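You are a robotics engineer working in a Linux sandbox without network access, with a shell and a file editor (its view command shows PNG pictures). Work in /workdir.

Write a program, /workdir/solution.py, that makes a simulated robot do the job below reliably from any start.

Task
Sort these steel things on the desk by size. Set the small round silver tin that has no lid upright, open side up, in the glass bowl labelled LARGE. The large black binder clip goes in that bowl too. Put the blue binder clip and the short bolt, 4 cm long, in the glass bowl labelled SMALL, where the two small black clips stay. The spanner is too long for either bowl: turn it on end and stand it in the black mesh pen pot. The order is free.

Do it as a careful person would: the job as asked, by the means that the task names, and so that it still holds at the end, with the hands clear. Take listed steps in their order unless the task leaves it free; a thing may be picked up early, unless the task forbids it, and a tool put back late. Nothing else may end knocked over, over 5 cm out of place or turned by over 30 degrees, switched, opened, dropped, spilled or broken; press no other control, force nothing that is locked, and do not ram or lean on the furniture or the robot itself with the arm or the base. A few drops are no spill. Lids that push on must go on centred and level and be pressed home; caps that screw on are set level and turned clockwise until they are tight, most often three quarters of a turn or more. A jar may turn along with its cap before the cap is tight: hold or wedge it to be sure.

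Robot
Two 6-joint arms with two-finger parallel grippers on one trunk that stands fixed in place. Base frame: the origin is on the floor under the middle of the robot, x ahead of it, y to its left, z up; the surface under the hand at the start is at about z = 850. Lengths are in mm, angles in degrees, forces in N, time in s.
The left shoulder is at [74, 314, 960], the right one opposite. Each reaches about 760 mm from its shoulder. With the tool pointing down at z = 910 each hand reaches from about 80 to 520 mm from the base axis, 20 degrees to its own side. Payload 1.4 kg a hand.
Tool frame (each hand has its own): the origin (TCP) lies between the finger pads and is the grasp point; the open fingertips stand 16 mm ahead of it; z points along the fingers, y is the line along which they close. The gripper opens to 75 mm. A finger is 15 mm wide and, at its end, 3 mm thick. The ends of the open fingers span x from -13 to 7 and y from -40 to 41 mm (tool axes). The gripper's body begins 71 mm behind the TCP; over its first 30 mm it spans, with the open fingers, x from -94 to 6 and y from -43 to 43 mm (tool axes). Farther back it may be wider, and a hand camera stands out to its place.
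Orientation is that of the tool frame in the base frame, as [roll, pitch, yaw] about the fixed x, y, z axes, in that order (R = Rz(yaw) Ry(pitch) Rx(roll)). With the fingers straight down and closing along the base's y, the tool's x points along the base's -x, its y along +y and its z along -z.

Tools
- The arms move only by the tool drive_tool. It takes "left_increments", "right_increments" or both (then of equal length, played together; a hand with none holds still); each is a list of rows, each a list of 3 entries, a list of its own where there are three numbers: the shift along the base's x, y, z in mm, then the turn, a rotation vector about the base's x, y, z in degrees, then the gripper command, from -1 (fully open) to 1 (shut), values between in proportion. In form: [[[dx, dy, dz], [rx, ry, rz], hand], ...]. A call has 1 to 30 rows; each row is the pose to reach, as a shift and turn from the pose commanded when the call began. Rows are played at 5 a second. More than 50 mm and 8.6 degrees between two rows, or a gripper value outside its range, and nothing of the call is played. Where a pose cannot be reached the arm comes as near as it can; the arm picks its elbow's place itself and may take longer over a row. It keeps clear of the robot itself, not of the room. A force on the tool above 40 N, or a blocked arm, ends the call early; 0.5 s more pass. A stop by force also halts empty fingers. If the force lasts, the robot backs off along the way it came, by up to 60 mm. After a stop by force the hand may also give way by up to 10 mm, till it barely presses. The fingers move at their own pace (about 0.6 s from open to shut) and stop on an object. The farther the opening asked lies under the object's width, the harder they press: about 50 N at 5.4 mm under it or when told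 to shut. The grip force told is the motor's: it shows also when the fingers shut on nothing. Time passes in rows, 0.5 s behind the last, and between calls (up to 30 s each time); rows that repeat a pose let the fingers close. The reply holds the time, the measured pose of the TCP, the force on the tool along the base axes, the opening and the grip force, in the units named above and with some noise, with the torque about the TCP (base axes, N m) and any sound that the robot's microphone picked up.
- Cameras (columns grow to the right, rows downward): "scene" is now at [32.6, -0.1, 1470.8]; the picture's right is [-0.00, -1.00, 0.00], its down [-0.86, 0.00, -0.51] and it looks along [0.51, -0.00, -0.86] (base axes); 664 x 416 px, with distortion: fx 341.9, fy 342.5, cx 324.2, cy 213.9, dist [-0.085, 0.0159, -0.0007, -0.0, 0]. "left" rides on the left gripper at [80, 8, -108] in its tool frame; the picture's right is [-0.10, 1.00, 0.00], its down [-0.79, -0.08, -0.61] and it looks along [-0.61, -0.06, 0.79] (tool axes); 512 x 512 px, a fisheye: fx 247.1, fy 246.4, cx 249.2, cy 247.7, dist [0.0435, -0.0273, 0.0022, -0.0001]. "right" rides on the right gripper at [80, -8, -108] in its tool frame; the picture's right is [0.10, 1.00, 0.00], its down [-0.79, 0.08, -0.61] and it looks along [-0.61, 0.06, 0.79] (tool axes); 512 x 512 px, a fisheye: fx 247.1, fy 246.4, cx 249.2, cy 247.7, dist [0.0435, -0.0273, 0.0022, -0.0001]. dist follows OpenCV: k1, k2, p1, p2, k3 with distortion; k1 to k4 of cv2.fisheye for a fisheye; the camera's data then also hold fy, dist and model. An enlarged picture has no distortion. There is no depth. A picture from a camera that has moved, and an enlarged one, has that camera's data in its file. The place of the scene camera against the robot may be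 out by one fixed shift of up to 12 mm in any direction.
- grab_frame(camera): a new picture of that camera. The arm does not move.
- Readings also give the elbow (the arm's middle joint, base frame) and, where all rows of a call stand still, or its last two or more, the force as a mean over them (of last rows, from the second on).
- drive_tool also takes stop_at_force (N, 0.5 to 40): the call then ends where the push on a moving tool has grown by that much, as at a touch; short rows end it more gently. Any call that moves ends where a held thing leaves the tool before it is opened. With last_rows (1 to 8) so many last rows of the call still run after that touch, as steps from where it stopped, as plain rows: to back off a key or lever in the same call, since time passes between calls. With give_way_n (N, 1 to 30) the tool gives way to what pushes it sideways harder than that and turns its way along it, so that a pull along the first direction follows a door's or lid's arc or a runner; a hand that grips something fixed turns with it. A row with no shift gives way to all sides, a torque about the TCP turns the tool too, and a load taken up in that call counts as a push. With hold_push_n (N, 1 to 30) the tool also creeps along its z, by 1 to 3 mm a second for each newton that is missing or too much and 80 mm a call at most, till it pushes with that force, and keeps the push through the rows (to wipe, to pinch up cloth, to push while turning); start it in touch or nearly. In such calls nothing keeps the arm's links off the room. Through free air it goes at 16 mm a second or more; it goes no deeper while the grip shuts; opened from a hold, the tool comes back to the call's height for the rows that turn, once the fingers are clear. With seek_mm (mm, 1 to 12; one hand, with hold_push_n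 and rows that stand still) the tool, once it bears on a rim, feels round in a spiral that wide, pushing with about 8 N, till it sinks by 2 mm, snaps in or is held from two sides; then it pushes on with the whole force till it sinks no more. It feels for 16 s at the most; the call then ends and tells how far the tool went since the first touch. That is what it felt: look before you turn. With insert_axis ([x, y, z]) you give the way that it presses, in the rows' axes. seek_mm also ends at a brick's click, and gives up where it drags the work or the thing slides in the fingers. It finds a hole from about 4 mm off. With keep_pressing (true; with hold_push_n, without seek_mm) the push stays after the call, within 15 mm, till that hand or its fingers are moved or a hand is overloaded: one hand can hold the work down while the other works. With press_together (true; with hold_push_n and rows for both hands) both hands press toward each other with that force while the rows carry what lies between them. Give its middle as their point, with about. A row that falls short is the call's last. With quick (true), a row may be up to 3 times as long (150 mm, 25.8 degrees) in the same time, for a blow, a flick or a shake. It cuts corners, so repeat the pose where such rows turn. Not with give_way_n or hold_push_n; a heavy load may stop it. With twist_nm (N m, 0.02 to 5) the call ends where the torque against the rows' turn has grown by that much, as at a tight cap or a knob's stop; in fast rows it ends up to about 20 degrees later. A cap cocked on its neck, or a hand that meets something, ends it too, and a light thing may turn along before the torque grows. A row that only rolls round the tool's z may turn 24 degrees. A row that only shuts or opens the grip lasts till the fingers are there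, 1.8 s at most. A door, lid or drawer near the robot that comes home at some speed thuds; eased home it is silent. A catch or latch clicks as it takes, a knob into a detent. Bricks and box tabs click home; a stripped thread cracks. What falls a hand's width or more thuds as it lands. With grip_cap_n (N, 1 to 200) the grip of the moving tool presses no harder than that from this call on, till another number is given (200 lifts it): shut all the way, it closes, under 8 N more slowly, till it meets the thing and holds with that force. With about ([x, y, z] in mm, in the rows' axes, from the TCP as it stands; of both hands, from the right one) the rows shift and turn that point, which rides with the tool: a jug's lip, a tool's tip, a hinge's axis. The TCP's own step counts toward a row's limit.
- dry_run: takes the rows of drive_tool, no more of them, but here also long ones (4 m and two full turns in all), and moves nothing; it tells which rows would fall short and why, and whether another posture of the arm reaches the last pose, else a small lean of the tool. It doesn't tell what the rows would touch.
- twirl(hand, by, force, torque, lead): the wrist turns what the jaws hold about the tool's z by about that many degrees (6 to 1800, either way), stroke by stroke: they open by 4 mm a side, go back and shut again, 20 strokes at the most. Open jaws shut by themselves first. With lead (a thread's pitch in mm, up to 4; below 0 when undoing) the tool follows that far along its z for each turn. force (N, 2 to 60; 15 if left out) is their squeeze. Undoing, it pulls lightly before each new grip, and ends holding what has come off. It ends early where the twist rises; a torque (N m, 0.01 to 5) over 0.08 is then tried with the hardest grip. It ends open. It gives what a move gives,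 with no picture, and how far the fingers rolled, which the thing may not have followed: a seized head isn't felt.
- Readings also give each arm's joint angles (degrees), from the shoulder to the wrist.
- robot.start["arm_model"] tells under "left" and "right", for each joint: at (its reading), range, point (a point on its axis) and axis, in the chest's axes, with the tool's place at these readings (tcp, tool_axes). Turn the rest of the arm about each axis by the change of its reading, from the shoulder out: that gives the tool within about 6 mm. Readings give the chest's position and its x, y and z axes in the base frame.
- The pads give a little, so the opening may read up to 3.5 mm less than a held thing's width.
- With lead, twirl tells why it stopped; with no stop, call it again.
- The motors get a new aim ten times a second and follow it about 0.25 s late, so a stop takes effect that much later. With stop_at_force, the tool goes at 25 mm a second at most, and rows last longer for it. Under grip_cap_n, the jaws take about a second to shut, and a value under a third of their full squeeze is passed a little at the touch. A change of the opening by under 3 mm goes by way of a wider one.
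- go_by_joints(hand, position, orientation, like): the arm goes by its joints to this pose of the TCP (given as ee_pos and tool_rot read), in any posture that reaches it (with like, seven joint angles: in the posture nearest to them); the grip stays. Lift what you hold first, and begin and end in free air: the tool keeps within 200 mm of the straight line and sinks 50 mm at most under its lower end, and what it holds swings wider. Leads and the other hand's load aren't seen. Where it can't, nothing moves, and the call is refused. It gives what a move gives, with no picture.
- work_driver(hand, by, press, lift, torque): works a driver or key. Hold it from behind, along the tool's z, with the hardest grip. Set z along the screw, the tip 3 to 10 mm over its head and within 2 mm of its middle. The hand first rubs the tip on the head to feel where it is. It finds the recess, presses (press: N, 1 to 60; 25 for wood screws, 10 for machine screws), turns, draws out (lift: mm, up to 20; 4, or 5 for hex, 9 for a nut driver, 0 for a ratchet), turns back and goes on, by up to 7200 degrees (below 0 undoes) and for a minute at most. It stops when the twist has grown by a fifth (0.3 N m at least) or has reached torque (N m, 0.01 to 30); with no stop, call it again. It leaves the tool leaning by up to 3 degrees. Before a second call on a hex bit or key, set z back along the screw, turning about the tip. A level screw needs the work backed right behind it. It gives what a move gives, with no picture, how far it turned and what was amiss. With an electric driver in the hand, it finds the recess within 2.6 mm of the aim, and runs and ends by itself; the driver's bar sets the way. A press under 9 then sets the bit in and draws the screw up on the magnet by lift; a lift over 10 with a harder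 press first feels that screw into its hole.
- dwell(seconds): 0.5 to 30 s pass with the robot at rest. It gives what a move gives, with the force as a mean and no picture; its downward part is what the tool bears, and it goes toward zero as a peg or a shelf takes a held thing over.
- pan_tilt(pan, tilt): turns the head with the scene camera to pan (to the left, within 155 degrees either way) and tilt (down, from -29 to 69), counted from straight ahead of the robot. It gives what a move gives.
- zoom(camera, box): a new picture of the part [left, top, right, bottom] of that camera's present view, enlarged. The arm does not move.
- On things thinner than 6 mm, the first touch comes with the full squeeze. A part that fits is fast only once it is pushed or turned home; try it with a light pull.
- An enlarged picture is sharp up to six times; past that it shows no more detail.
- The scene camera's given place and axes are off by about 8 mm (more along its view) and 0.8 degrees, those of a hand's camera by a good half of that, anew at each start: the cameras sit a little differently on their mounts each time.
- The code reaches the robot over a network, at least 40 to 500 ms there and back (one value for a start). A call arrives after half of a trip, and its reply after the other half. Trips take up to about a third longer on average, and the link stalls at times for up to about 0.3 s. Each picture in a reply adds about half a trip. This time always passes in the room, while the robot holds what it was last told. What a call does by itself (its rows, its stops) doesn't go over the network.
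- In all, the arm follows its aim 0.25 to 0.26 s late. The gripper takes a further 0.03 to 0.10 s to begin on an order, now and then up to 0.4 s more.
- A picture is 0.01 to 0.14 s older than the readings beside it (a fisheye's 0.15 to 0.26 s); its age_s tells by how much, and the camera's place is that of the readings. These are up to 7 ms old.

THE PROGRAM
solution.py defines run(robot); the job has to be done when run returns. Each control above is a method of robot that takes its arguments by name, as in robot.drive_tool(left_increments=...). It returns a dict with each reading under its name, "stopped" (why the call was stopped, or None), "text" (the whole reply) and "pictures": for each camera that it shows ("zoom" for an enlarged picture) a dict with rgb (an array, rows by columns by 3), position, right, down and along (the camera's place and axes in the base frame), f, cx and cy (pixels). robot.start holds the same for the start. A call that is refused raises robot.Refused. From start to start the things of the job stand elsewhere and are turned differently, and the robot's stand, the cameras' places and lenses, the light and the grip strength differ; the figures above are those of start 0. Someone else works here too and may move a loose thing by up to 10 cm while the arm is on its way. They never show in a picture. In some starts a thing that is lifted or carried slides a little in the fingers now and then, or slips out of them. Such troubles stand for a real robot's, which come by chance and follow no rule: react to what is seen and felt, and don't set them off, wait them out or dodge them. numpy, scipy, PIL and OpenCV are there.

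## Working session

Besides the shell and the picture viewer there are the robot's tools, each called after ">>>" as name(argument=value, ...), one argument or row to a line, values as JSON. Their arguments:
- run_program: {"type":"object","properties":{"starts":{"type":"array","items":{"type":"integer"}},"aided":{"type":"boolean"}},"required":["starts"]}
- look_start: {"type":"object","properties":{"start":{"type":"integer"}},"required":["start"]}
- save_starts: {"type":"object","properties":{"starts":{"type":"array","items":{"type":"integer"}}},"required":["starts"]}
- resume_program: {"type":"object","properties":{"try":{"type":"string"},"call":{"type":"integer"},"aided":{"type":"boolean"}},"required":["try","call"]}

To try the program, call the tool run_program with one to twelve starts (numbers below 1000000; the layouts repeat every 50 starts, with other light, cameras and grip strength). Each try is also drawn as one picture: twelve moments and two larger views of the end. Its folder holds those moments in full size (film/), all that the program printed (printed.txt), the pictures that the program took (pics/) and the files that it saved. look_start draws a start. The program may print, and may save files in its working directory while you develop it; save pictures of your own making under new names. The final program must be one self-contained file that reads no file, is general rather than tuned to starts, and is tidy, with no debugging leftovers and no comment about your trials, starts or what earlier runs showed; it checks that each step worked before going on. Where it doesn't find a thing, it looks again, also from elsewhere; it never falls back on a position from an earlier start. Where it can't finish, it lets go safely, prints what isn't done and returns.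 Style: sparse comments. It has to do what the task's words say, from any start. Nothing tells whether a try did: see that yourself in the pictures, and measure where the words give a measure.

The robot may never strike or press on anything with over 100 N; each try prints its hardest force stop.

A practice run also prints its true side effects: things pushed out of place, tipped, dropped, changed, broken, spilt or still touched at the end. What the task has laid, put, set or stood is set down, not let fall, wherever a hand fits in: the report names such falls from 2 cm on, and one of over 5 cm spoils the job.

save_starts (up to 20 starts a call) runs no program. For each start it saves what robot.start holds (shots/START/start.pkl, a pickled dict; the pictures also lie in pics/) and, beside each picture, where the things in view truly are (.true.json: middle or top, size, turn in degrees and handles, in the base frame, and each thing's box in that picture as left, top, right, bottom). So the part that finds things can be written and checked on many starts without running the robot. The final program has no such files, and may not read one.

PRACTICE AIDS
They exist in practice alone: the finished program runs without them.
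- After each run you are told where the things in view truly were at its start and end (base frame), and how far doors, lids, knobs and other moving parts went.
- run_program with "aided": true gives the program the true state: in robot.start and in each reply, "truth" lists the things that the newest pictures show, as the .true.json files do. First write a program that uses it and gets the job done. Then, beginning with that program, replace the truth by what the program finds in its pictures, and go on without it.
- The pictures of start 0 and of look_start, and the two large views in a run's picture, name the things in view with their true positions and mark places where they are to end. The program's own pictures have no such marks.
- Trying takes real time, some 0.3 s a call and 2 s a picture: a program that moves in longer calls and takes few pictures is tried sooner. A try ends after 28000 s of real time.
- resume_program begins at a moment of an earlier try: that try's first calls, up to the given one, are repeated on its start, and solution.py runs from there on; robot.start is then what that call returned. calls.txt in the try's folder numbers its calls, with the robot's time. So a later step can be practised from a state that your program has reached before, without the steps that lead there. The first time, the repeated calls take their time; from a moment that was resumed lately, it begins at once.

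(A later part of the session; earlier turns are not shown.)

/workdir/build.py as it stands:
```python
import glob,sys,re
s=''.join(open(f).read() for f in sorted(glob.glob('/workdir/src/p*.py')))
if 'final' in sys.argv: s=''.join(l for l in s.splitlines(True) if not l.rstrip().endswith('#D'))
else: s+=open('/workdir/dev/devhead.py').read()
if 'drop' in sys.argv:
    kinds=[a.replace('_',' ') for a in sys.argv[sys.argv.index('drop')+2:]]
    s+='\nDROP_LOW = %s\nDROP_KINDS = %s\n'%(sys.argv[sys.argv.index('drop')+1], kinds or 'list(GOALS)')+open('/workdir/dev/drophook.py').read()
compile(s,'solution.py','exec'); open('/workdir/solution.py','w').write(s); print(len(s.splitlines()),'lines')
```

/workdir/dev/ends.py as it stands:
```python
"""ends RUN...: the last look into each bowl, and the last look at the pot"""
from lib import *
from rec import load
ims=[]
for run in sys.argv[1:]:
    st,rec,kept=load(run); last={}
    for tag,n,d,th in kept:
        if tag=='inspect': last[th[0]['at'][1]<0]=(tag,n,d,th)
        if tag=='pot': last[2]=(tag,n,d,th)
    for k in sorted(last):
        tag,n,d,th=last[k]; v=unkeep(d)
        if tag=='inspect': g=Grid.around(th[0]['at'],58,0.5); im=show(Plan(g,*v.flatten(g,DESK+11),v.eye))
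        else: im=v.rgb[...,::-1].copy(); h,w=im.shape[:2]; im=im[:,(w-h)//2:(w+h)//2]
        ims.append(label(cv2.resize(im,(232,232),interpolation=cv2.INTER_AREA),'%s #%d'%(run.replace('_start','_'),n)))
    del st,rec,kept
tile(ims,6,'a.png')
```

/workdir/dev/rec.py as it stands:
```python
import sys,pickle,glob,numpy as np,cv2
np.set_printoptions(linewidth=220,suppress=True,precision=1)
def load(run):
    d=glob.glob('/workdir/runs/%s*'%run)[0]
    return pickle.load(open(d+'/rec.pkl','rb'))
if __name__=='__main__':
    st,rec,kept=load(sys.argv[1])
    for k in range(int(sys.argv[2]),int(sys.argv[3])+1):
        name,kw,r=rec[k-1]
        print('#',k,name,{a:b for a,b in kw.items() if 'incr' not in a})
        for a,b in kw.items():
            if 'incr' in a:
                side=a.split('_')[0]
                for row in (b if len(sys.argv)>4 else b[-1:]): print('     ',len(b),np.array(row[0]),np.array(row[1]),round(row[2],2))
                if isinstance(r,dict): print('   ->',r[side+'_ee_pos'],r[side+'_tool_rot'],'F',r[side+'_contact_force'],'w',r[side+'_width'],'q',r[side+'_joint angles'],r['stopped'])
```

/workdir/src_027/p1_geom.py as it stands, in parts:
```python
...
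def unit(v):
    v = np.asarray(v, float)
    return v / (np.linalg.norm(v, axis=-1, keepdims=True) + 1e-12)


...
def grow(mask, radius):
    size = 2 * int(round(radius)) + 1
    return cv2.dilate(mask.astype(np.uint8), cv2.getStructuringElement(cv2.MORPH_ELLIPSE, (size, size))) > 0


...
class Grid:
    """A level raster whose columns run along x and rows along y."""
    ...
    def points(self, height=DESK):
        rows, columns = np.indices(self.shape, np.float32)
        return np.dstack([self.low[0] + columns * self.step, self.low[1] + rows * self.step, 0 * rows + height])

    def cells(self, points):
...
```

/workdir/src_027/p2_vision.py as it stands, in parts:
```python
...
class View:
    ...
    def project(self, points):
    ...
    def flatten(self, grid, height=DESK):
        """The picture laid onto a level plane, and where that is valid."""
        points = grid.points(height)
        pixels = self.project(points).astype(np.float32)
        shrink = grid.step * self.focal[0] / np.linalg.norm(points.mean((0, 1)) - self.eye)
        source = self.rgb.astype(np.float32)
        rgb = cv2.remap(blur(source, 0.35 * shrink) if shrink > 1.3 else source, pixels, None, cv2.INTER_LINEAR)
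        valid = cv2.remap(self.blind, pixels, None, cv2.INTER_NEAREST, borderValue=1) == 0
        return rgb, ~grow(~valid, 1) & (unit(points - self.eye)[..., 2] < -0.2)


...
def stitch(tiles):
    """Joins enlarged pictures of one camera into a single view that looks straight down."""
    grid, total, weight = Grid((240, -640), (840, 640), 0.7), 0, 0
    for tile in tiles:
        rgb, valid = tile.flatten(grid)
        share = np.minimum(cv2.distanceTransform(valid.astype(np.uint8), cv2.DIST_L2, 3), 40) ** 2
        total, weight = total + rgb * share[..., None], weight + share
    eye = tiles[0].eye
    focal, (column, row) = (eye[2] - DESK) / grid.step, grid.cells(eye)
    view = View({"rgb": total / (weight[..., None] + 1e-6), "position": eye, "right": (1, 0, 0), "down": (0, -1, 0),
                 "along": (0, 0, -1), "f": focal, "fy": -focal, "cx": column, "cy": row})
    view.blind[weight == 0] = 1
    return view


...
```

```bash
cd /workdir; cat src/p4_arm.py
```

```text
# ---------------------------------------------------------------- the arms

# joint zeros (6), base shift (3), camera shift (3) and turn (3), give of four joints per N m
SPREAD = np.array([1.2, 1, 1, 4, 2, 4, 15, 12, 8, 5, 5, 5, 0.6, 0.6, 0.6, 0.08, 0.1, 0.3, 0.6])
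TYPICAL = np.concatenate([np.zeros(15), [0.1, 0.15, 0.4, 0.8]])
LINK_MASSES = (1.5, 1.0, 0.45, 0.4, 0.75)
HOME = np.array([0.0, 27.0, 93.0, 60.0, 90.0, 0.0])
CRUISE = 112
MARGIN = 1.5
# the arm does not follow its aim well with the elbow or the wrist nearly in line
SINGULAR = np.array([[0, 0], [0, 0], [29, 0], [0, 0], [10, -10], [0, 0]])


def retreat(R):
    """The shifts by which the hand leaves a standing thing."""
    return np.array([up * UP - back * R[..., 2] for back, up in ((10, 4), (20, 9), (30, 16), (36, 30), (40, 55))])


class Arm:
    """One arm. Poses are true poses on the map; joint angles are as the motors read them."""

    def __init__(self, robot, side, desk):
        self.robot, self.side, self.desk = robot, side, desk
        self.sign = 1 if side == "left" else -1
        self.chain = Chain(robot.start["arm_model"][side], np.array(robot.start["chest position"]))
        tcp, _, pivots, axes = self.chain.forward(HOME)
        self.levers = jacobian(tcp, pivots, axes, 0.0)[0]
        self.read(robot.start)
        self.aim, self.opening, self.load, self.parked = self.q, STROKE, None, False
        camera, (p, R) = View(robot.start["pictures"][side]), self.reported
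        self.mount = R.T @ (camera.eye - p), R.T @ camera.axes
        self.fit, self.sightings, self.tips, self.calibrated = TYPICAL.copy(), [], None, False

    def read(self, reply):
        self.reported = (np.array(reply[f"{self.side}_ee_pos"]),
                         Rotation.from_euler("xyz", reply[f"{self.side}_tool_rot"], degrees=True).as_matrix())
        self.q = self.chain.inverse(*self.reported, np.array(reply[f"{self.side}_joint angles"])[JOINTS])[0][0]
        self.width = reply[f"{self.side}_width"]

    # kinematics

    def offsets(self, q, fit):
        """How far the joints truly stand from their readings.

        Their zeros are off, which turns the hand; the shift that this would give at home is taken out of the readings.
        """
        tcp, tool, pivots, axes = self.chain.forward(q)
        centres = [(pivots[:, 1] + pivots[:, 2]) / 2, (pivots[:, 2] + pivots[:, 3]) / 2, pivots[:, 3], pivots[:, 4],
                   (pivots[:, 5] + tcp) / 2 - 20 * tool[:, :, 0]]
        torque = np.zeros((len(tcp), 6))
        for link, (mass, centre) in enumerate(zip(LINK_MASSES, centres), 2):
            moment = np.cross(centre[:, None] - pivots[:, :link], -UP) * mass * 9.81e-3
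            torque[:, :link] += (moment * axes[:, :link]).sum(2)
        return fit[:6] - joint_step(jacobian(tcp, pivots, axes), fit[:6] @ self.levers) + torque * np.pad(fit[15:], 1)

    def bounds(self, q):
        """The true joint angles, and the readings between which both they and the readings keep off their limits."""
        offsets = self.offsets(q, self.fit)
        read, true = (self.chain.limits + SINGULAR).T, (self.chain.limits + 0.7 * SINGULAR).T
        low, high = np.maximum(read[0], true[0] - offsets), np.minimum(read[1], true[1] - offsets)
        return q + offsets, low + MARGIN, high - MARGIN

    def poses(self, q, fit=None):
        fit = self.fit if fit is None else fit
        p, R = self.chain.forward(q + self.offsets(q, fit))[:2]
        return p + fit[6:9], R

    def pose(self):
        return [part[0] for part in self.poses(self.q)]

    def camera_mount(self, fit):
        return self.mount[0] + fit[9:12], turn(fit[12:15]) @ self.mount[1]

    def solve(self, p, R, seed=None, weight=4.0):
        """Joint angles for true poses, and how many degrees each keeps from the limits (below 0: out of reach)."""
        q, short = self.chain.inverse(p - self.fit[6:9], R, seed, self.bounds, weight)
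        _, low, high = self.bounds(q)
        spare = np.minimum(q - low, high - q).min(1) + MARGIN
        return q, np.where(short < 0.5, spare, -short)

    def holding(self):
        return -5 < self.width - self.load.width < 6

    def body(self):
        points = hand_points(round(self.width))
        return points if self.load is None else np.vstack([points, self.load.points])

    def hulls(self, q):
        """The hand and its load as convex parts on the map."""
        hulls = hand_hulls(self.width) + ([] if self.load is None else self.load.hulls)
        return [carried(hull, *self.poses(q))[0] for hull in hulls]

    def outline(self):
        """The whole arm, without its load, as convex parts on the map."""
        pivots = self.chain.forward(self.q + self.offsets(self.q, self.fit))[2][0] + self.fit[6:9]
        girth = block(*[(-42, 42)] * 3)
        links = [np.vstack([a + girth, b + girth]) for a, b in zip(pivots[1:-1], pivots[2:])]
        return links + [carried(hull, *self.pose()) for hull in (CAMERA_HULL, *hand_hulls(self.width))]

    # motion

    def play(self, path, **options):
        """Sends joint aims as rows."""
        self.parked = False
        path = np.clip(np.atleast_2d(path), *(self.chain.limits + 0.9 * SINGULAR + [0.5, -0.5]).T)
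        for first in range(0, len(path), 28):
            part = path[first:first + 28]
            p, R = self.chain.forward(np.vstack([self.aim, part]))[:2]
            rows = [[(p[k] - p[0]).tolist(), turn_between(R[k], R[0]).tolist(), 1 - 2 * self.opening / STROKE]
                    for k in range(1, len(p))]
            reply = self.robot.drive_tool(**{f"{self.side}_increments": rows}, **options)
            self.read(reply)
            self.aim = self.q if reply["stopped"] else part[-1]
            if reply["stopped"]:
                raise Setback(f"the {self.side} arm stopped: {reply['stopped']}")
            if any("out of reach" in key for key in reply) and np.linalg.norm(self.reported[0] - p[-1]) > 25:
                self.follow(self.q, 0.5)
                raise Setback(f"the {self.side} arm fell short of its aim")

    def follow(self, path, pace=1.0):
        """Moves the aim through a joint path at an even speed, easing in and out."""
        path = np.vstack([self.aim, path])
        path = np.vstack([np.linspace(a, b, int(np.abs(b - a).max()) + 2)[1:] for a, b in zip(path[:-1], path[1:])])
        path = np.vstack([self.aim, path])
        p, R = self.chain.forward(path)[:2]
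        lengths = np.maximum.reduce([np.linalg.norm(np.diff(p, axis=0), axis=1) / 36,
                                     np.abs(np.diff(path, axis=0)).max(1) / 7,
                                     np.linalg.norm(turn_between(R[1:], R[:-1]), axis=1) / 7])
        clock = np.append(0, np.cumsum(lengths + 1e-9)) / pace
        count = int(clock[-1] + 0.5) + 1 + 2 * (clock[-1] > 2)
        speed = np.minimum(np.minimum(np.arange(count), np.arange(count)[::-1]) * 0.3 + 0.4, 1)
        moments = np.cumsum(speed) / speed.sum() * clock[-1]
        self.play(np.column_stack([np.interp(moments, clock, joint) for joint in path.T]))

    def column(self, q, top):
        """The joint path straight up from a posture; where a joint runs out, the hand leans."""
        p, R = (part[0] for part in self.poses(q))
        heights = np.arange(top - p[2], 0, -15)[::-1]
        if not len(heights):
            return q[None]
        return np.vstack([q, self.solve(p + heights[:, None] * UP, R, q, 0.3)[0]])

    def rise(self, height, pace=0.5):
        self.follow(self.column(self.q, self.pose()[0][2] + height), pace)

    def climb(self, top):
        """Rises straight up out of a tight place, in steps that are corrected sideways."""
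        p, R = self.pose()
        for step in (6, 10, 14):
            self.steer(np.append(p[:2], min(self.pose()[0][2] + step, top)), R)
        self.rise(max(top - self.pose()[0][2], 0.0))

    def back_off(self):
        """Draws the open fingers back and up from a thing that stands between them."""
        p, R = self.pose()
        self.follow(self.solve(p + retreat(R), R, self.q, 1.0)[0] + self.aim - self.q, 0.3)

    def route(self, goal):
        """Up, across and down, no higher than it takes to stay well clear of everything."""
        ends, body, ways = self.poses(np.array([self.q, goal]))[0][:, 2], self.body(), []
        least = CRUISE if self.load is None and np.abs(goal - self.q).max() > 12 else 30
        for top in (0, *(ends.max() + np.array([0, 20, 40, 65, 90, 120, 160, 200, 250]))):
            up, down = self.column(self.q, top), self.column(goal, top)[::-1]
            across = np.linspace(up[-1], down[0], int(np.abs(down[0] - up[-1]).max() / 1.5) + 2)
            points = carried(body, *self.poses(across))
            gap = min(clearance(points, self.desk.obstacles()).min(), points[..., 2].min() - DESK - least + 22)
            ways.append((gap, (up, across, down)))
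            if gap > 22:
                break
        gap, way = max(ways, key=lambda way: way[0])
        if gap < 10:
            raise Setback(f"the {self.side} arm found no free way")
        return way

    def travel(self, goal):
        up, across, down = self.route(goal)
        pace = 1.0 if self.load is None else 0.7
        if len(up) > 1:
            self.follow(up, 0.7 * pace)
        self.follow(across, pace)
        if len(down) > 1:
            self.follow(down + (self.aim - self.q) / 2, 0.6 * pace)

    def descend(self, goal):
        down = self.column(goal, self.pose()[0][2])[::-1]
        self.follow(down + (self.aim - self.q) / 2, 0.5)

    def steer(self, p, R):
        """Moves the aim by what the hand still lacks of a pose."""
        self.follow(self.aim + self.solve(p, R, self.q, 0.5)[0] - self.q, 0.4)

    def settle(self, p, R):
        """Brings the hand over a point; its height matters little."""
        for _ in range(5):
            at = self.pose()[0]
            if np.linalg.norm((p - at)[:2]) < 1.5:
                break
            self.steer(np.append(p[:2], at[2]), R)
        if np.linalg.norm((p - self.pose()[0])[:2]) > 6:
            raise Setback(f"the {self.side} hand could not be brought over its aim")

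    def lower(self, p, R, feel=0.0):
        """Sinks straight down to a pose, and on by feel, unless the hand meets something; tells how far above it stays.

        Friction lets the aim run ahead of the hand, so a halt well above the pose has to last to count as a touch.
        """
        stalled, slack = 0.0, 14.0
        for _ in range(70):
            height = self.pose()[0][2] - p[2]
            lag = self.pose()[0][2] - self.poses(self.aim)[0][0, 2]
            landed = stalled > 3.5 + 4 * max(height - 1, 0) and lag > feel - 1
            blocked = stalled > 6 and lag > slack + 6
            if landed or blocked or height + feel < 0.8:
                break
            step = min(np.clip(0.6 * (height - 6), 2, 15), max(height + feel, 1.2), 15 if stalled < 1 else 3)
            self.steer(p + (height - step) * UP, R)
            sunk = height - (self.pose()[0][2] - p[2])
            if sunk > 0.4 * step:
                stalled, slack = 0.0, max(slack, lag)
            else:
                stalled += step - sunk
            note("   lower", round(step, 1), round(sunk, 1), round(lag, 1), (self.pose()[0] - p).round(1), turn_between(self.pose()[1], R).round(1), level=2)  #D
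        at, axes = self.pose()
        self.follow(self.solve(at - (1.5 + 0.7 * feel) * UP, axes, self.q, 0.5)[0])
        return self.pose()[0][2] - p[2]

    def sweep(self, stroke):
        """Slides the fingertips just over the desk, and back a little."""
        p, R = self.pose()
        for part in (*np.linspace(0, 1, 9), 0.85):
            self.steer(p + 1.5 * UP + part * stroke, R)

    def open(self, opening):
        if self.opening != opening:
            self.opening = opening
            self.play(self.aim)

    def shut(self, force):
        self.opening = 0.0
        self.play([self.aim] * 4, grip_cap_n=force)

    def park(self):
        if self.parked:
            return
        if not self.desk.vessels:
            self.rise(max(0.0, DESK + 170 - self.pose()[0][2]), 0.8)
        goal = self.solve(np.array([272, 512 * self.sign, DESK + 170]), attitude(45 * self.sign, 15))[0][0]
        self.travel(goal)
        self.parked = True

    # sight

    def place_camera(self, view, q, fit):
        (p,), (R,) = self.poses(q, fit)
        eye, axes = self.camera_mount(fit)
        other = copy.copy(view)
        other.eye, other.axes = p + R @ eye, R @ axes
        return other

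    def picture(self):
        """A picture of the hand camera at its best known place, with the hand masked out."""
        self.read(self.robot.dwell(seconds=0.5))
        view = View(self.robot.grab_frame(camera=self.side)["pictures"][self.side])
        R = view.axes @ self.mount[1].T
        q = self.chain.inverse(view.eye - R @ self.mount[0], R, self.q)[0][0]
        view = self.place_camera(view, q, self.fit)
        view.hide(self.hulls(q), 8 if self.calibrated else 16)
        view.q = q
        return view

    def look(self):
        """A picture registered on the map; each one that fits refines the arm's calibration."""
        view, atlas = self.picture(), self.desk.atlas
        placed, information, quality = atlas.register(view) if len(self.sightings) > 1 else (view, None, 0.0)
        if quality < 0.5 and len(self.sightings) < 4:
            errors = combinations((-4.5, 0, 4.5, 9), (-9, -4.5, 0, 4.5, 9)).T / (1 + len(self.sightings))
            fits = [self.fit + np.pad([bend, 0, twist], (3, 13)) for bend, twist in errors]
            for guess in atlas.locate([self.place_camera(view, view.q, fit) for fit in fits])[:4]:
                result = atlas.register(guess)
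                if result[2] > quality:
                    placed, information, quality = result
                if quality > 0.55:
                    break
        note("  look", self.side, round(quality, 2), (placed.eye - view.eye).round(1), turn_between(placed.axes, view.axes).round(1))  #D
        odd = self.calibrated and np.linalg.norm(turn_between(placed.axes, view.axes)) > 3
        if quality < 0.45 or (odd and quality < 0.7):
            return view
        spread = 4 * np.linalg.inv(information) + np.diag([0.5] * 3 + [0.15] * 3) ** 2
        self.sightings.append((view.q, placed.eye, placed.axes, np.linalg.cholesky(np.linalg.inv(spread)).T))
        self.refit()
        fitted = self.place_camera(view, view.q, self.fit)
        lever = self.poses(view.q)[0][0] - fitted.eye
        rest = placed.eye - fitted.eye + (placed.axes @ fitted.axes.T - np.eye(3)) @ lever
        effect = np.hstack([np.eye(3), np.radians(np.cross(np.eye(3), lever)).T])
        doubt = 4 * effect @ np.linalg.inv(information) @ effect.T
        taken = np.clip(np.linalg.solve(np.eye(3) + 1.6 * doubt, rest), -4, 4)
        self.fit[6:9] += taken
        note("  rest", rest.round(1), taken.round(1), level=2)  #D
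        # what is measured in the picture has to be right for the hand, even where the map is in doubt
        return placed.moved(np.pad(taken - rest, (0, 3)))

    def refit(self):
        q, eyes, axes, weights = (np.array(part) for part in zip(*self.sightings))
        weights[-1] *= 1.5

        def misfit(x):
            fit = TYPICAL + x * SPREAD
            (p, R), (eye, mount) = self.poses(q, fit), self.camera_mount(fit)
            errors = np.hstack([p + R @ eye - eyes, turn_between(R @ mount, axes)])
            parts = [(weights @ errors[..., None]).ravel(), x]
            if self.tips is not None:
                view, pixels, points = self.tips
                view.eye, view.axes = eye, mount
                parts.append((view.project(points) - pixels).ravel() / 1.5)
            return np.concatenate(parts)

        result = least_squares(misfit, (self.fit - TYPICAL) / SPREAD, loss="soft_l1", f_scale=2.5)
        self.fit = TYPICAL + result.x * SPREAD
        note("  refit", len(q), round(result.cost), self.fit.round(1), level=2)  #D

    def find_tips(self, views):
        """The fingertips are where the part that stays dark in all pictures ends."""
        view = copy.copy(views[0])
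        view.eye, view.axes = self.camera_mount(self.fit)
        lightest = np.max([v.bright - np.percentile(v.bright, 80) for v in views], 0)
        points, pixels = FINGERTIP + np.outer([-1, 1], [0, self.width / 2 + 1.5, 0]), []
        for column, row in np.rint(view.project(points)).astype(int):
            window = cv2.resize(lightest[row - 25:row + 35, column - 25:column + 25], None, fx=4, fy=4)
            _, labels = cv2.connectedComponents(np.uint8(window < np.percentile(window, (4, 70)).mean()))
            cells = np.argwhere(labels == np.bincount(labels[-1], minlength=2)[1:].argmax() + 1)
            if not len(cells) or cells[0, 0] == 0:
                return
            pixels.append((cells[cells[:, 0] < cells[0, 0] + 6].mean(0)[::-1] - 1.5) / 4 + [column - 25, row - 25])
        note("  tips", (np.array(pixels) - view.project(points)).round(1).tolist())  #D
        self.tips = view, np.array(pixels), points
        self.refit()

    def viewpoint(self, target, height, yaws=range(-140, 141, 20), margin=0.0):
        """A posture, higher than the vessels, from which the camera sees a place from as straight above as can be."""
        yaw, pitch, roll, dx, dy = combinations(yaws, (0, 12, 24, 36), (-25, 0, 25), (-180, -130, -90, -55, -25, 0),
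                                                (-100, -50, 0, 50, 100))
        R, (eye, axes) = attitude(yaw, pitch, roll), self.camera_mount(self.fit)
        offset = np.column_stack([dx, dy, np.full_like(dx, height)])
        p = target + offset - R @ eye
        sight = np.einsum("nij,ni->nj", R @ axes, -unit(offset))
        cost = np.hypot(dx, dy) + 0.4 * np.abs(roll) + 300 * np.maximum(np.abs(sight[:, 0]) - 0.4, 0)
        cost += 400 * np.maximum(np.abs(sight[:, 1] + 0.42) - 0.12, 0)
        for batch in np.array_split(np.argsort(cost), len(cost) // 150):
            q, spare = self.solve(p[batch], R[batch])
            points = carried(self.body(), p[batch] - margin * UP, R[batch])
            high = points[..., 2].min(1) > DESK + CRUISE
            good = high & (spare > 4) & (clearance(points, self.desk.obstacles()) > 12)
            if good.any():
                return q[good.argmax()]
        return None

    def calibrate(self):
        """Looks at the desk from several postures until the arm's errors are known."""
        vessels = sorted((vessel.at for vessel in self.desk.vessels.values()), key=lambda at: -self.sign * at[1])
        near, middle, views = vessels[0], vessels[1], []
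        stations = [((near + middle) / 2, 70, 260, 0), (near, 70, 250, -80), (middle, 60, 240, 70), (near, 20, 205, 0),
                    (near, 130, 205, 75), (middle, 130, 205, -40), (near, 100, 260, 30), (middle, 100, 270, 0)]
        for place, before, height, twist in stations:
            target = place - [before, 0, 0]
            ahead = target - self.chain.pivots[0]
            yaw = np.degrees(np.arctan2(ahead[1], ahead[0])) + self.sign * twist
            q = self.viewpoint(target, height, yaw + np.array([-12, 0, 12]), 0 if self.sightings else 28)
            if q is not None:
                self.travel(q)
                views.append(self.look())
            if len(self.sightings) >= 5:
                break
        if len(self.sightings) < 3:
            raise Setback(f"the {self.side} arm could not be calibrated")
        self.find_tips(views)
        self.calibrated = True
```

```bash
cd /workdir; cat src/p5_plan.py; cat dev/hook_held.py; cat dev/same.py
```

```text
# ---------------------------------------------------------------- planning

HOPELESS = 500


class Load:
    """A thing as it sits in the hand, in the tool frame."""

    def __init__(self, thing, p, R):
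        self.kind, self.width, self.source = thing.kind, SHAPES[thing.kind].width, None
        self.seat(R.T @ turn(thing.yaw * UP), R.T @ (thing.at - p))

    def seat(self, axes, origin):
        shape, self.axes, self.origin = SHAPES[self.kind], axes, origin
        self.points = np.float32(self.local(shape.points))
        self.solid = self.points[shape.solid][::2]
        self.hulls = [self.local(part) for part in (*shape.parts, *shape.wires)]
        self.centre = self.local(shape.height / 2 * UP)
        self.foot = self.local(np.array([np.sign(self.centre @ axes[:, 0]) * shape.reach, 0, 4]))

    def local(self, points):
        return points @ self.axes.T + self.origin

    def swung(self, angle):
        """The same load, turned about the line between the finger pads."""
        other, rotation, pads = copy.copy(self), turn([0, angle, 0]), np.array([2, 0, 11])
        other.seat(rotation @ self.axes, pads + rotation @ (self.origin - pads))
        return other


class Move:
    """A pose at which the fingers shut on a load, open, or begin a stroke."""

    def __init__(self, p, R, opening, cost, load=None):
        self.p, self.R, self.opening, self.cost, self.load, self.stroke = p, R, opening, cost, load, None


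def crowding(gap, wanted):
    """The cost of keeping less than the wanted gap."""
    return 2 * np.maximum(wanted - gap, 0) + 15 * np.maximum(0.4 * wanted - gap, 0) + 1000 * (gap < 0.5)


def strain(spare):
    return 1.5 * np.maximum(10 - spare, 0) + 1000 * (spare < 2.5)


def hand_gaps(p, R, openings, obstacles):
    """The clearance of the hand from the obstacles, and of its body from the desk."""
    gaps = np.zeros(len(p))
    for opening in np.unique(openings):
        hand, chosen = hand_points(opening), np.broadcast_to(openings == opening, len(p))
        points = carried(hand, p[chosen], R[chosen])
        gaps[chosen] = np.minimum(clearance(points, obstacles), points[:, hand[:, 2] < -30, 2].min(1) - DESK - 4)
    return gaps


def stand_off(R, opening):
    """How far the TCP is above the desk when a fingertip touches it."""
    return -16 * R[:, 2, 2] + np.maximum(-7 * R[:, 2, 0], 4 * R[:, 2, 0]) + np.abs(R[:, 2, 1]) * opening / 2


def snagging(desk, p, R, opening):
    """The cost of a fingertip beyond the desk's edge: unless it is the higher one, it catches there as it shuts."""
    across = np.multiply.outer((-1, 1), R[:, :, 1] * opening[:, None])
    beyond = desk.depth(p + 16 * R[:, :, 2] + across / 2) < 5
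    return 30 * (np.maximum(1.5 - across[..., 2], 0) * beyond).sum(0)


def plan_grasps(arm, thing, obstacles):
    """Ways to take a thing from the desk, the best first."""
    shape, round_thing = SHAPES[thing.kind], thing.kind == "tin"
    most = {"tin": 0, "bolt": 28}.get(thing.kind, 14)
    headings, skews = np.arange(0, 360, 15 if round_thing else 180), np.arange(-most, most + 1, 7)
    heading, skew, pitch, roll, grip, play = combinations(
        headings, skews, (-10, 0, 8, 16, 24, 32, 40, 47), (-15, -10, -5, 0, 5, 10, 15), shape.grips, (13, 20, 28))
    R, opening = attitude(thing.yaw + heading + skew, pitch, roll), np.minimum(shape.width + play, STROKE)
    lowest = stand_off(R, opening) + 7 * round_thing
    ahead = np.minimum((lowest - 0.55 * shape.flank) / -R[:, 2, 2], 14)
    p = thing.placed(np.outer(grip, [1, 0, 0])) - R[:, :, 2] * ahead[:, None]
    p[:, 2] = DESK + lowest
    miss = np.abs(R[:, 2, 1]) * (opening + shape.width) / 2
    cost = 0.7 * np.abs(skew) + 0.8 * np.abs(roll) + 25 * np.maximum(miss - 0.45 * shape.flank, 0)
    cost += 0.1 * np.abs(pitch - (6 if thing.kind == "spanner" else 16)) + 0.7 * np.maximum(pitch - 26, 0)
    cost += 25 * (pitch > 40)
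    cost += strain(arm.solve(p, R)[1]) + snagging(arm.desk, p, R, opening) + 2 * (0 < grip) * (grip < 10)
    order = np.argsort(cost)[:(cost < 1000).sum()]
    kept = np.concatenate([order[pitch[order] == value][:260] for value in np.unique(pitch)])
    p, R, opening, cost = p[kept], R[kept], opening[kept], cost[kept]
    others = [obstacle for obstacle in obstacles if obstacle is not thing]
    cost += crowding(hand_gaps(p, R, opening, others), 12) + crowding(hand_gaps(p, R, opening, [thing]), 10) / 2
    moves, styles = [], set()
    for k, source in zip(np.argsort(cost), kept[np.argsort(cost)]):
        style = (0 if round_thing else heading[source], pitch[source], grip[source] > 0)
        if cost[k] < HOPELESS and style not in styles:
            styles.add(style)
            aligned = Thing(thing.kind, p[k], thing.yaw + skew[source])
            aligned.at = thing.placed(np.array([grip[source], 0, 0])) - turn(aligned.yaw * UP)[:, 0] * grip[source]
            moves.append(Move(p[k], R[k], opening[k], cost[k], Load(aligned, p[k], R[k])))
    return moves


def reachable(arm, R, anchor, point):
    """Those attitudes in which the arm can bring a point of the tool near a place."""
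    return R[arm.solve(point - R @ anchor, R)[1] > 0]


def cheapest(arm, p, R, opening, cost, obstacles, wanted, limit):
    """Adds the costs of the hand's clearance and of the arm's posture, and picks the best pose under a limit."""
    best = None
    for batch in np.array_split(np.argsort(cost), len(cost) // 250 + 1)[:8]:
        batch = batch[cost[batch] < limit]
        if not len(batch):
            break
        gaps = hand_gaps(p[batch], R[batch], opening, obstacles)
        total = cost[batch] + crowding(gaps, wanted)
        viable = total < limit
        if viable.any():
            total[viable] += strain(arm.solve(p[batch[viable]], R[batch[viable]])[1])
        k = total.argmin()
        if total[k] < limit:
            best, limit = Move(p[batch[k]], R[batch[k]], opening, total[k]), total[k]
            best.gap = gaps[k]  #D
    return best


def room_opposite(arm, bowl, spots, obstacles):
    """For each spot in a bowl, what it would cost to lay a clip on the far side of the floor from it."""
    costs = []
    for away in unit(bowl.at - spots):
        heading = np.degrees(np.arctan2(away[1], away[0]))
        R = attitude(*combinations(heading + np.array([-25, 0, 25, 155, 180, 205]), (0, 12, 22, 32, 42), (-10, 0, 10)))
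        p = bowl.at + 18 * away + 28 * UP - 14 * R[:, :, 2]
        move = cheapest(arm, p, R, 38, np.zeros(len(p)), obstacles, 8, 50)
        costs.append(25 if move is None else move.cost / 2)
    return np.array(costs)


def plan_set_down(arm, load, bowl, contents, obstacles, limit):
    """Where to let go of a small thing: low over the bowl's floor and clear of what lies there."""
    opening = round(load.width + 6)
    obstacles = [Thing("wall", bowl.at), *(obstacle for obstacle in obstacles if obstacle is not bowl)]
    if load.kind == "tin":
        heading, tilt = combinations(np.arange(0, 360, 10), (-8, 0, 8, 16))
        R = turn(np.outer(heading, UP)) @ load.axes.T @ turn(np.outer(tilt, [0, -1, 0]))
        spots = circle(bowl.at, 10.5, 12)
        cost = room_opposite(arm, bowl, spots, obstacles)
    else:
        R = attitude(*combinations(np.arange(0, 360, 20), (0, 12, 22, 32, 42, 52), (-20, -10, 0, 10, 20)))
        spots = np.vstack([circle(bowl.at, *ring) for ring in ((0, 1), (9, 6), (16, 12), (22, 16), (26, 16))])
        cost = 0.15 * np.linalg.norm(spots - bowl.at, axis=1)
    R = reachable(arm, R, load.centre, bowl.at + 15 * UP)
    if not len(R):
        return None
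    R, spots, cost = np.repeat(R, len(spots), 0), np.tile(spots, (len(R), 1)), np.tile(cost, len(R))
    tips = block((-4, 7), np.outer((-1, 1), (load.width / 2, opening / 2 + 3)).ravel(), [16])
    p, solid = spots - R @ load.centre, load.solid
    points = carried(np.vstack([solid, tips, load.points[::3]]), p, R)
    radius = np.linalg.norm(points[..., :2] - np.float32(bowl.at[:2]), axis=2)
    lift = (DESK + np.interp(radius + 2, *PROFILES["bowl"]) - points[..., 2]).max(1) + 1.5
    points[..., 2] += lift[:, None]
    footprint = points[:, :len(solid) + len(tips)].copy()
    footprint[..., 2] = DESK + 8
    beside = clearance(footprint, contents)
    for _ in range(5):
        step = np.clip(1.5 * (1 - clearance(points, contents)), 0, 6)
        lift, points[..., 2] = lift + step, points[..., 2] + step[:, None]
    p, near = p + lift[:, None] * UP, clearance(points, contents)
    floor = DESK + np.interp(np.linalg.norm(spots - bowl.at, axis=1) + 6, *PROFILES["bowl"])
    fall = (p + R @ load.centre)[:, 2] - floor - 1.5 - SHAPES[load.kind].height / 2
    cost = cost + 20 * np.abs(R[:, 2, 1]) + crowding(49 - radius.max(1), 6)
    if load.kind == "tin":
        cost += 1.5 * np.degrees(np.arccos(np.minimum(R[:, 2] @ load.axes[:, 2], 1)))
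    wanted = 3 if load.kind == "large clip" else 8
    cost += 4 * np.maximum(wanted - beside, 0) + 0.8 * np.maximum(wanted - near, 0) + 1000 * (near < 0)
    move = None
    for extra in (0, 5, 10, 17, 25, 34):
        drop = fall + extra
        total = cost + (2 if load.kind == "tin" else 1) * drop + 3 * np.maximum(drop - 16, 0) + 1000 * (drop > 42)
        move = cheapest(arm, p + extra * UP, R, opening, total, obstacles, 10, move.cost if move else limit) or move
    if move is not None:  #D
        k = (np.abs(p - move.p)[:, :2].sum(1) + np.abs(R - move.R).sum((1, 2))).argmin(); move.info = (fall[k] + move.p[2] - p[k, 2], beside[k], near[k], *(spots[k] - bowl.at)[:2])  #D
    return move


def plan_stand(arm, load, pot, obstacles, limit):
    """Where to let go of the spanner: its foot on the pot's floor, its shaft leaning close to the rim."""
    down = unit(load.foot - load.centre)
    upright = Rotation.align_vectors([-UP], [down])[0].as_matrix()
    heading, toward, lean = combinations(np.arange(0, 360, 10), np.arange(0, 360, 30), (5, 11))
    side = turn(np.outer(toward, UP))
    R = turn(side[:, :, 1] * lean[:, None]) @ turn(np.outer(heading, UP)) @ upright
    p = pot.at + 4 * UP + side[:, :, 0] * np.where(lean > 8, 4, 12)[:, None] - R @ load.foot
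    shaft = carried(load.points, p, R)
    radius = np.linalg.norm(shaft[..., :2] - pot.at[:2], axis=2) * (shaft[..., 2] < DESK + pot.height + 2)
    cost = crowding(35 - radius.max(1), 8)
    cost += 4 * (1 - (side[:, :, 0] * R[:, :, 2]).sum(1)) + strain(arm.solve(p, R)[1])
    hiding = R[:, :, 2] @ unit((pot.at - arm.desk.whole.eye) * [1, 1, 0])
    cost += 40 * np.maximum(hiding - 0.65, 0)
    viable = cost < limit
    p, R, cost = p[viable], R[viable], cost[viable]
    cost += crowding(np.min([hand_gaps(p + shift, R, 45, obstacles) for shift in retreat(R)[1:4]], 0), 12)
    return cheapest(arm, p, R, 45, cost, obstacles, 18, limit)


def plan_release(arm, load, vessel, contents, obstacles, limit=HOPELESS):
    if vessel.kind == "pot":
        return plan_stand(arm, load, vessel, obstacles, limit)
    return plan_set_down(arm, load, vessel, contents, obstacles, limit)


def plan_transfer(arms, thing, vessel, contents, obstacles, failed):
    """The arm, grasp and release that together cost the least; attitudes that have failed are shunned."""
    options = [(grasp, arm) for arm in arms for grasp in plan_grasps(arm, thing, obstacles)]
    for grasp, _ in options:
        grasp.cost += sum(max(30 - np.linalg.norm(turn_between(grasp.R, R)), 0) for R in failed)
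    others, best, least = [obstacle for obstacle in obstacles if obstacle is not thing], None, HOPELESS
    for count, (grasp, arm) in enumerate(sorted(options, key=lambda option: option[0].cost)[:40]):
        if grasp.cost + 2 * count + 4 > least:
            break
        release = plan_release(arm, grasp.load, vessel, contents, others, least - grasp.cost)
        if release is not None:
            best, least = (arm, grasp, release), grasp.cost + release.cost
    return best


def plan_nudge(arms, thing, desk, length=42, opening=6):
    """The arm and the move by which the fingertips push a thing over the desk into the open."""
    obstacles, shape, best, least = desk.obstacles(), SHAPES[thing.kind], None, HOPELESS
    others, points = [obstacle for obstacle in obstacles if obstacle is not thing], thing.placed(shape.points)
    R = attitude(*combinations(np.arange(0, 360, 15), (0, 12, 24, 36), (-24, -12, 0, 12, 24)))
    for way, offset in itertools.product(circle([0, 0, 0], 1, 24), (0, -0.7, 0.7)):
        gaps = clearance(points + np.outer(np.linspace(0, length, 5), way)[:, None], others)
        frees = gaps.min() >= min(gaps[0], 5) - 1 and gaps[-1] >= min(gaps[0] + 5, FAR)
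        if not frees or desk.depth(points + length * way).min() < 20:
            continue
        spot = thing.placed(np.array([offset * shape.points[shape.solid, 0].max(), 0, 0]))
        behind = np.where(np.abs((spot - points) @ np.cross(UP, way)) < 9, (spot - points) @ way, 0)
        p = spot - (behind.max() + 10) * way - 16 * R[:, :, 2]
        p[:, 2] = DESK + stand_off(R, opening)
        stroke = (behind.max() - behind[shape.solid].max() + 6 + length) * way
        cost = crowding(gaps[-1], FAR) + 10 * (1 + way[0]) + 20 * np.abs(R[:, 2, 1]) + 20 * abs(offset)
        cost += crowding(np.min([hand_gaps(p + part * stroke, R, opening, others) for part in (0.5, 1)], 0), 8)
        for arm in arms:
            move = cheapest(arm, p, R, opening, cost + strain(arm.solve(p + stroke, R)[1]), obstacles, 8, least)
            if move is not None:
                move.stroke, best, least = stroke, (arm, move), move.cost
    return best
_reach=m.Job.reach
def reach(s,kind):
    arm,move=_reach(s,kind); fake.w=move.load.width-1; return arm,move
m.Job.reach=reach
def dt(s,**k):
    side='left' if 'left_increments' in k else 'right'; arm=job.arms[side]
    q=sys._getframe(1).f_locals['part'][-1]; s.setq(side,q); s.r[side+'_width']=arm.opening or fake.w; return s.r
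Fake.drive_tool=dt
_pic=m.Arm.picture
def picture(s):
    v=_pic(s); s.lastview=v; return v
m.Arm.picture=picture
_cv=m.Job.check_vessels; cnt=[0]
def cv_(s,arm):
    _cv(s,arm)
    if arm.load is not None:
        import pickle
        q=arm.lastview.q; scene=m.View(fake.z['pictures']['zoom']).moved(s.desk.error); (p,),(R,)=arm.poses(q); cnt[0]+=1
        pickle.dump(dict(scene=vars(scene),hand=vars(arm.place_camera(arm.lastview,q,arm.fit)),p=p,R=R,load=vars(arm.load),vessels={k:v.at for k,v in s.desk.vessels.items()},width=arm.width),
            open('/workdir/dev/held/%s_%d_%s.pkl'%(sys.argv[1],cnt[0],arm.load.kind.replace(' ','')),'wb'))
m.Job.check_vessels=cv_
"""same RUN: feeds the recorded replies to the present solution.py; tells the largest difference in the rows"""
import sys,types,os,cv2,numpy as np
from rec import load
st,rec,kept=load(sys.argv[1]); del kept
os.makedirs('/tmp/rp',exist_ok=True); src=open('/workdir/solution.py').read(); os.chdir('/tmp/rp')
m=types.ModuleType('sol'); sys.modules['sol']=m; exec(compile(src,'sol','exec'),m.__dict__)
class End(BaseException): pass
class Fake:
    class Refused(Exception): pass
    start=st; n=0; worst=(0,0)
    def __getattr__(s,name):
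        if name.startswith('__'): raise AttributeError(name)
        def call(**k):
            if s.n>=len(rec): raise End
            nm,kw,r=rec[s.n]; s.n+=1
            if nm!=name or kw.keys()!=k.keys(): print('diverged at',s.n,nm,name); raise End
            for a in k:
                if 'incr' in a: s.worst=max(s.worst,(float(np.abs(np.subtract(k[a][-1][0],kw[a][-1][0])).max()),s.n))
            if isinstance(r,str): raise s.Refused(r)
            r=dict(r); r['pictures']={a:{**p,'rgb':cv2.imdecode(p['rgb'],-1)} for a,p in r['pictures'].items()}
            return r
        return call
fake=Fake(); m.keep=lambda *a:None
try: m.Job(fake).run()
except End: pass
print('replayed',fake.n,'of',len(rec),'worst',fake.worst)
```

```bash
cd /workdir; python3 dev/ends.py 034_start336 034_start337 034_start344 034_start347 034_start304 034_start306; cp v/a.png v/a1.png; python3 dev/ends.py 034_start302 034_start303 034_start329 034_start345 034_start348; cp v/a.png v/a2.png; python3 -c "
import cv2;print(cv2.imread('v/a1.png').shape)"
```

```text
(696, 1392, 3)
```

View /workdir/v/a1.png

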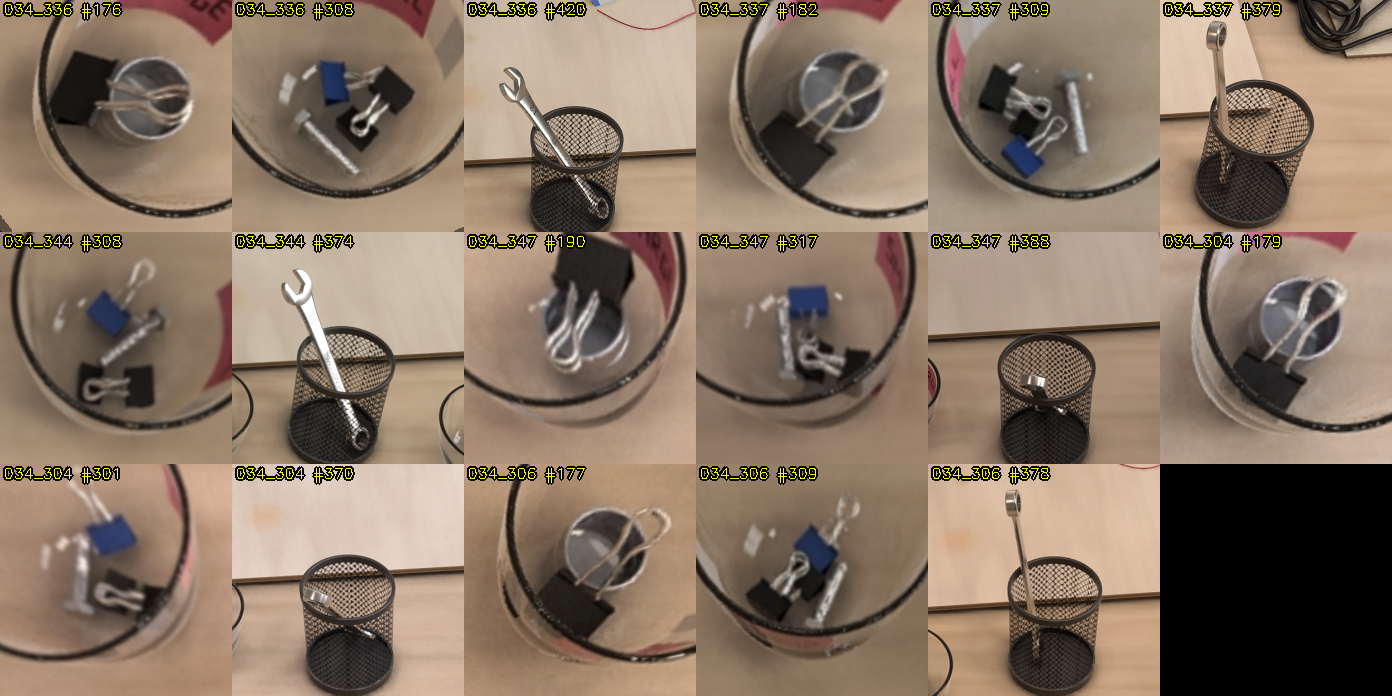

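View /workdir/v/a2.png

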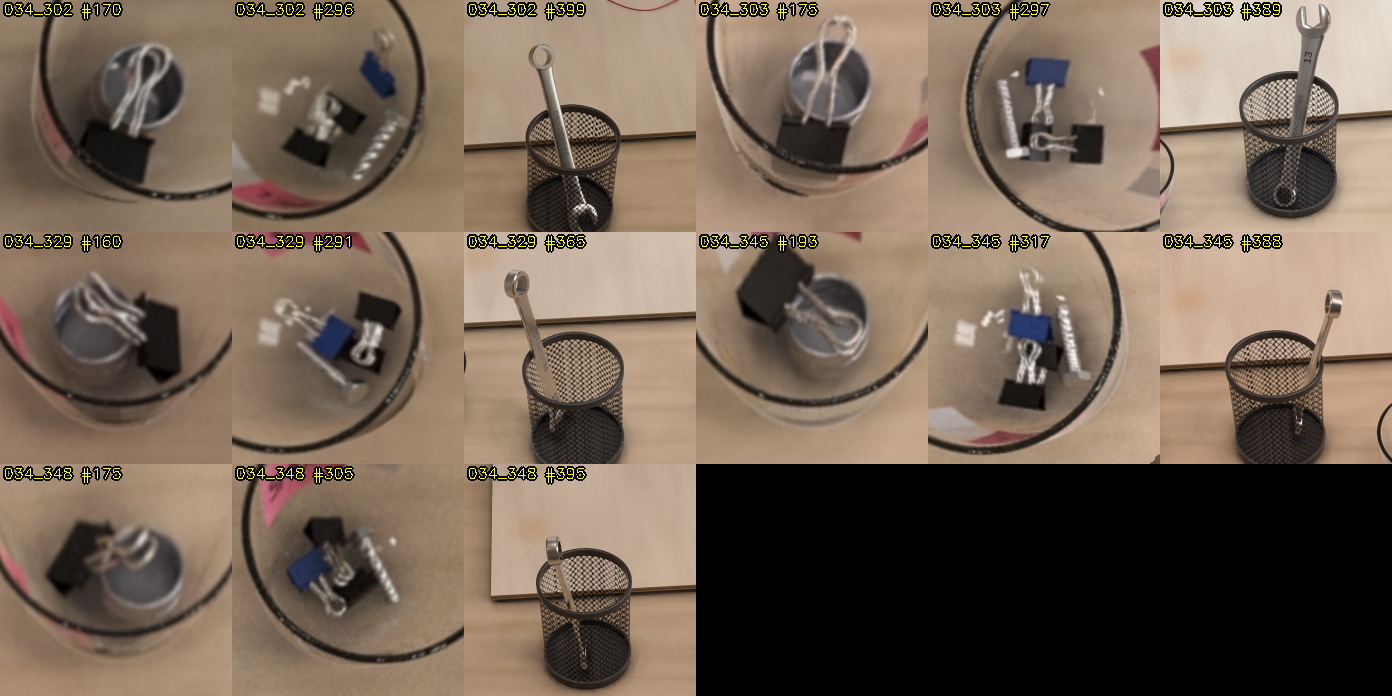

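```bash
cd /workdir; cp -r src src_034; python3 - <<'E'
import sys; sys.path.insert(0,'dev'); from ed import *
sub('p1','''        rows, columns = np.indices(self.shape, np.float32)
        return np.dstack([self.low[0] + columns * self.step, self.low[1] + rows * self.step, 0 * rows + height])
''','''        x, y = (np.float32(low + self.step * np.arange(count)) for low, count in zip(self.low, self.shape[::-1]))
        return np.dstack(np.broadcast_arrays(x, y[:, None], np.float32(height)))
''')
sub('p2','''        points = grid.points(height)
        pixels = self.project(points).astype(np.float32)
        shrink = grid.step * self.focal[0] / np.linalg.norm(points.mean((0, 1)) - self.eye)
''','''        points = grid.points(height)
        bands = np.array_split(points, 1 + points.size // 200000)
        pixels = np.vstack([np.float32(self.project(band)) for band in bands])
        steep = np.vstack([unit(band - self.eye)[..., 2] < -0.2 for band in bands])
        shrink = grid.step * self.focal[0] / np.linalg.norm((points[0, 0] + points[-1, -1]) / 2 - self.eye)
''')
sub('p2','''        return rgb, ~grow(~valid, 1) & (unit(points - self.eye)[..., 2] < -0.2)
''','''        return rgb, ~grow(~valid, 1) & steep
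''')
sub('p2','''    grid, total, weight = Grid((240, -640), (840, 640), 0.7), 0, 0
    for tile in tiles:
        rgb, valid = tile.flatten(grid)
        share = np.minimum(cv2.distanceTransform(valid.astype(np.uint8), cv2.DIST_L2, 3), 40) ** 2
        total, weight = total + rgb * share[..., None], weight + share
''','''    grid = Grid((240, -640), (840, 640), 0.7)
    total, weight = np.zeros((*grid.shape, 3), np.float32), np.zeros(grid.shape, np.float32)
    for tile in tiles:
        rgb, valid = tile.flatten(grid)
        share = np.minimum(cv2.distanceTransform(valid.astype(np.uint8), cv2.DIST_L2, 3), 40) ** 2
        total += rgb * share[..., None]
        weight += share
''')
E
python3 build.py; python3 dev/mem.py 034_start304
```

```text
1969 lines
replayed 370 of 370 worst (4.878680869204743, 84) base 135 peak rss 366 cpu 109
View.flatten (166, 58)
sol.stitch (166, 107)
Desk.survey (166, 120)
Plan.__init__ (151, 69)
Desk.plan (151, 79)
Desk.measure (132, 35)
Atlas.__init__ (113, 12)
sol.find_rims (107, 11)
sol.search (104, 8)
sol.plan_set_down (83, 36)
Contents.__init__ (68, 17)
Atlas.register (66, 15)
sol.front_edge (65, 13)
sol.hand_gaps (65, 18)
sol.plan_grasps (65, 18)
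sol.plan_stand (65, 18)
Desk.swing (61, 13)
Arm.viewpoint (52, 3)
Atlas.locate (51, 7)
Arm.route (49, 0)
sol.room_opposite (48, 1)
sol.level (28, 0)
```

```bash
cd /workdir; diff <(sed 's/^#[0-9]* *//' runs/034_start304/dev.txt | grep -v refit | head -120) <(sed 's/^#[0-9]* *//' /tmp/rp/dev.txt | grep -v refit | head -120) | head -70
```

```text
11c11
< look left 0.9 [-0.9 -0.1 -3.2] [ 0.4 -0.2 -0.3]
---
> look left 0.9 [-0.9 -0.1 -3.1] [ 0.4 -0.2 -0.3]
36c36
< inspect right 0.17 354.25
---
> inspect right 0.17 354.0
52c52
< seen [0.5 1.5] 0.0 0.54 1.0
---
> seen [0.  1.5] 0.0 0.54 1.0
54,64c54,64
< lower 15.0 15.0 4.4 [-1.1 -0.4 62.3] [0.2 0.2 0.2]
< lower 15.0 14.3 4.4 [ 0.9  0.2 47.9] [ 0.4 -0.1 -0.3]
< lower 15.0 15.6 5.1 [-0.4  0.  32.3] [ 0.2 -0.  -0.1]
< lower 15.0 14.2 4.4 [ 1.   0.2 18.1] [ 0.  -0.  -0.3]
< lower 7.3 7.5 5.2 [-0.5  0.3 10.6] [ 0.   0.1 -0.2]
< lower 2.8 2.7 4.9 [-0.2 -0.4  7.9] [-0.2  0.1  0.2]
< lower 2.0 2.3 4.9 [ 0.4 -0.6  5.6] [-0.2  0.1  0.1]
< lower 2.0 2.8 4.6 [-0.9 -0.2  2.8] [-0.1 -0.1  0.1]
< lower 2.0 0.7 3.8 [-0.  -0.2  2. ] [-0.2 -0.3  0.1]
< lower 2.0 3.4 5.1 [ 0.  -0.3 -1.3] [-0.1 -0.1 -0.1]
< down -0.8 [ 0.7 -0.3 -0.8] [-0.1 -0.2 -0.2]
---
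> lower 15.0 15.0 4.4 [-0.6 -0.4 62.3] [0.2 0.2 0.2]
> lower 15.0 14.3 4.4 [ 1.4  0.2 47.9] [ 0.4 -0.1 -0.3]
> lower 15.0 15.6 5.1 [ 0.1  0.  32.3] [ 0.2 -0.  -0.1]
> lower 15.0 14.2 4.4 [ 1.5  0.2 18.1] [ 0.  -0.  -0.3]
> lower 7.3 7.5 5.1 [-0.   0.3 10.6] [ 0.   0.1 -0.2]
> lower 2.8 2.7 4.8 [ 0.3 -0.4  7.9] [-0.2  0.1  0.2]
> lower 2.0 2.3 4.8 [ 0.9 -0.6  5.6] [-0.2  0.1  0.1]
> lower 2.0 2.8 4.5 [-0.5 -0.2  2.8] [-0.1 -0.1  0.1]
> lower 2.0 0.7 3.7 [ 0.5 -0.2  2.1] [-0.2 -0.3  0.1]
> lower 2.0 3.4 4.9 [ 0.5 -0.3 -1.3] [-0.1 -0.1 -0.1]
> down -0.7 [ 1.2 -0.3 -0.7] [-0.1 -0.2 -0.2]
82c82
< lower 2.0 -0.7 -6.0 [ 0.9 -0.3  3.1] [-0.1 -0.4 -0.1]
---
> lower 2.0 -0.7 -6.0 [ 0.8 -0.3  3.1] [-0.1 -0.4 -0.1]
85,86c85,86
< lower 2.0 -0.1 1.3 [0.5 0.1 3.8] [-0.1 -0.3 -0.1]
< lower 2.0 0.5 3.4 [ 0.  -0.3  3.3] [-0.  -0.1 -0. ]
---
> lower 2.0 -0.1 1.3 [0.5 0.2 3.8] [-0.1 -0.3 -0.1]
> lower 2.0 0.5 3.4 [ 0.  -0.2  3.3] [-0.  -0.1 -0. ]
92c92
< sign tin 0.4918396009321583
---
> sign tin 0.4918143927234904
111c111
< lower 15.0 15.3 7.9 [-0.6  0.4 37.5] [0.3 0.3 0.1]
---
> lower 15.0 15.3 8.0 [-0.6  0.4 37.5] [0.3 0.3 0.1]
114c114
< lower 4.3 5.5 7.9 [ 0.4 -0.3  7.7] [0.1 0.1 0.1]
---
> lower 4.3 5.5 8.0 [ 0.4 -0.3  7.7] [0.1 0.1 0.1]
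```

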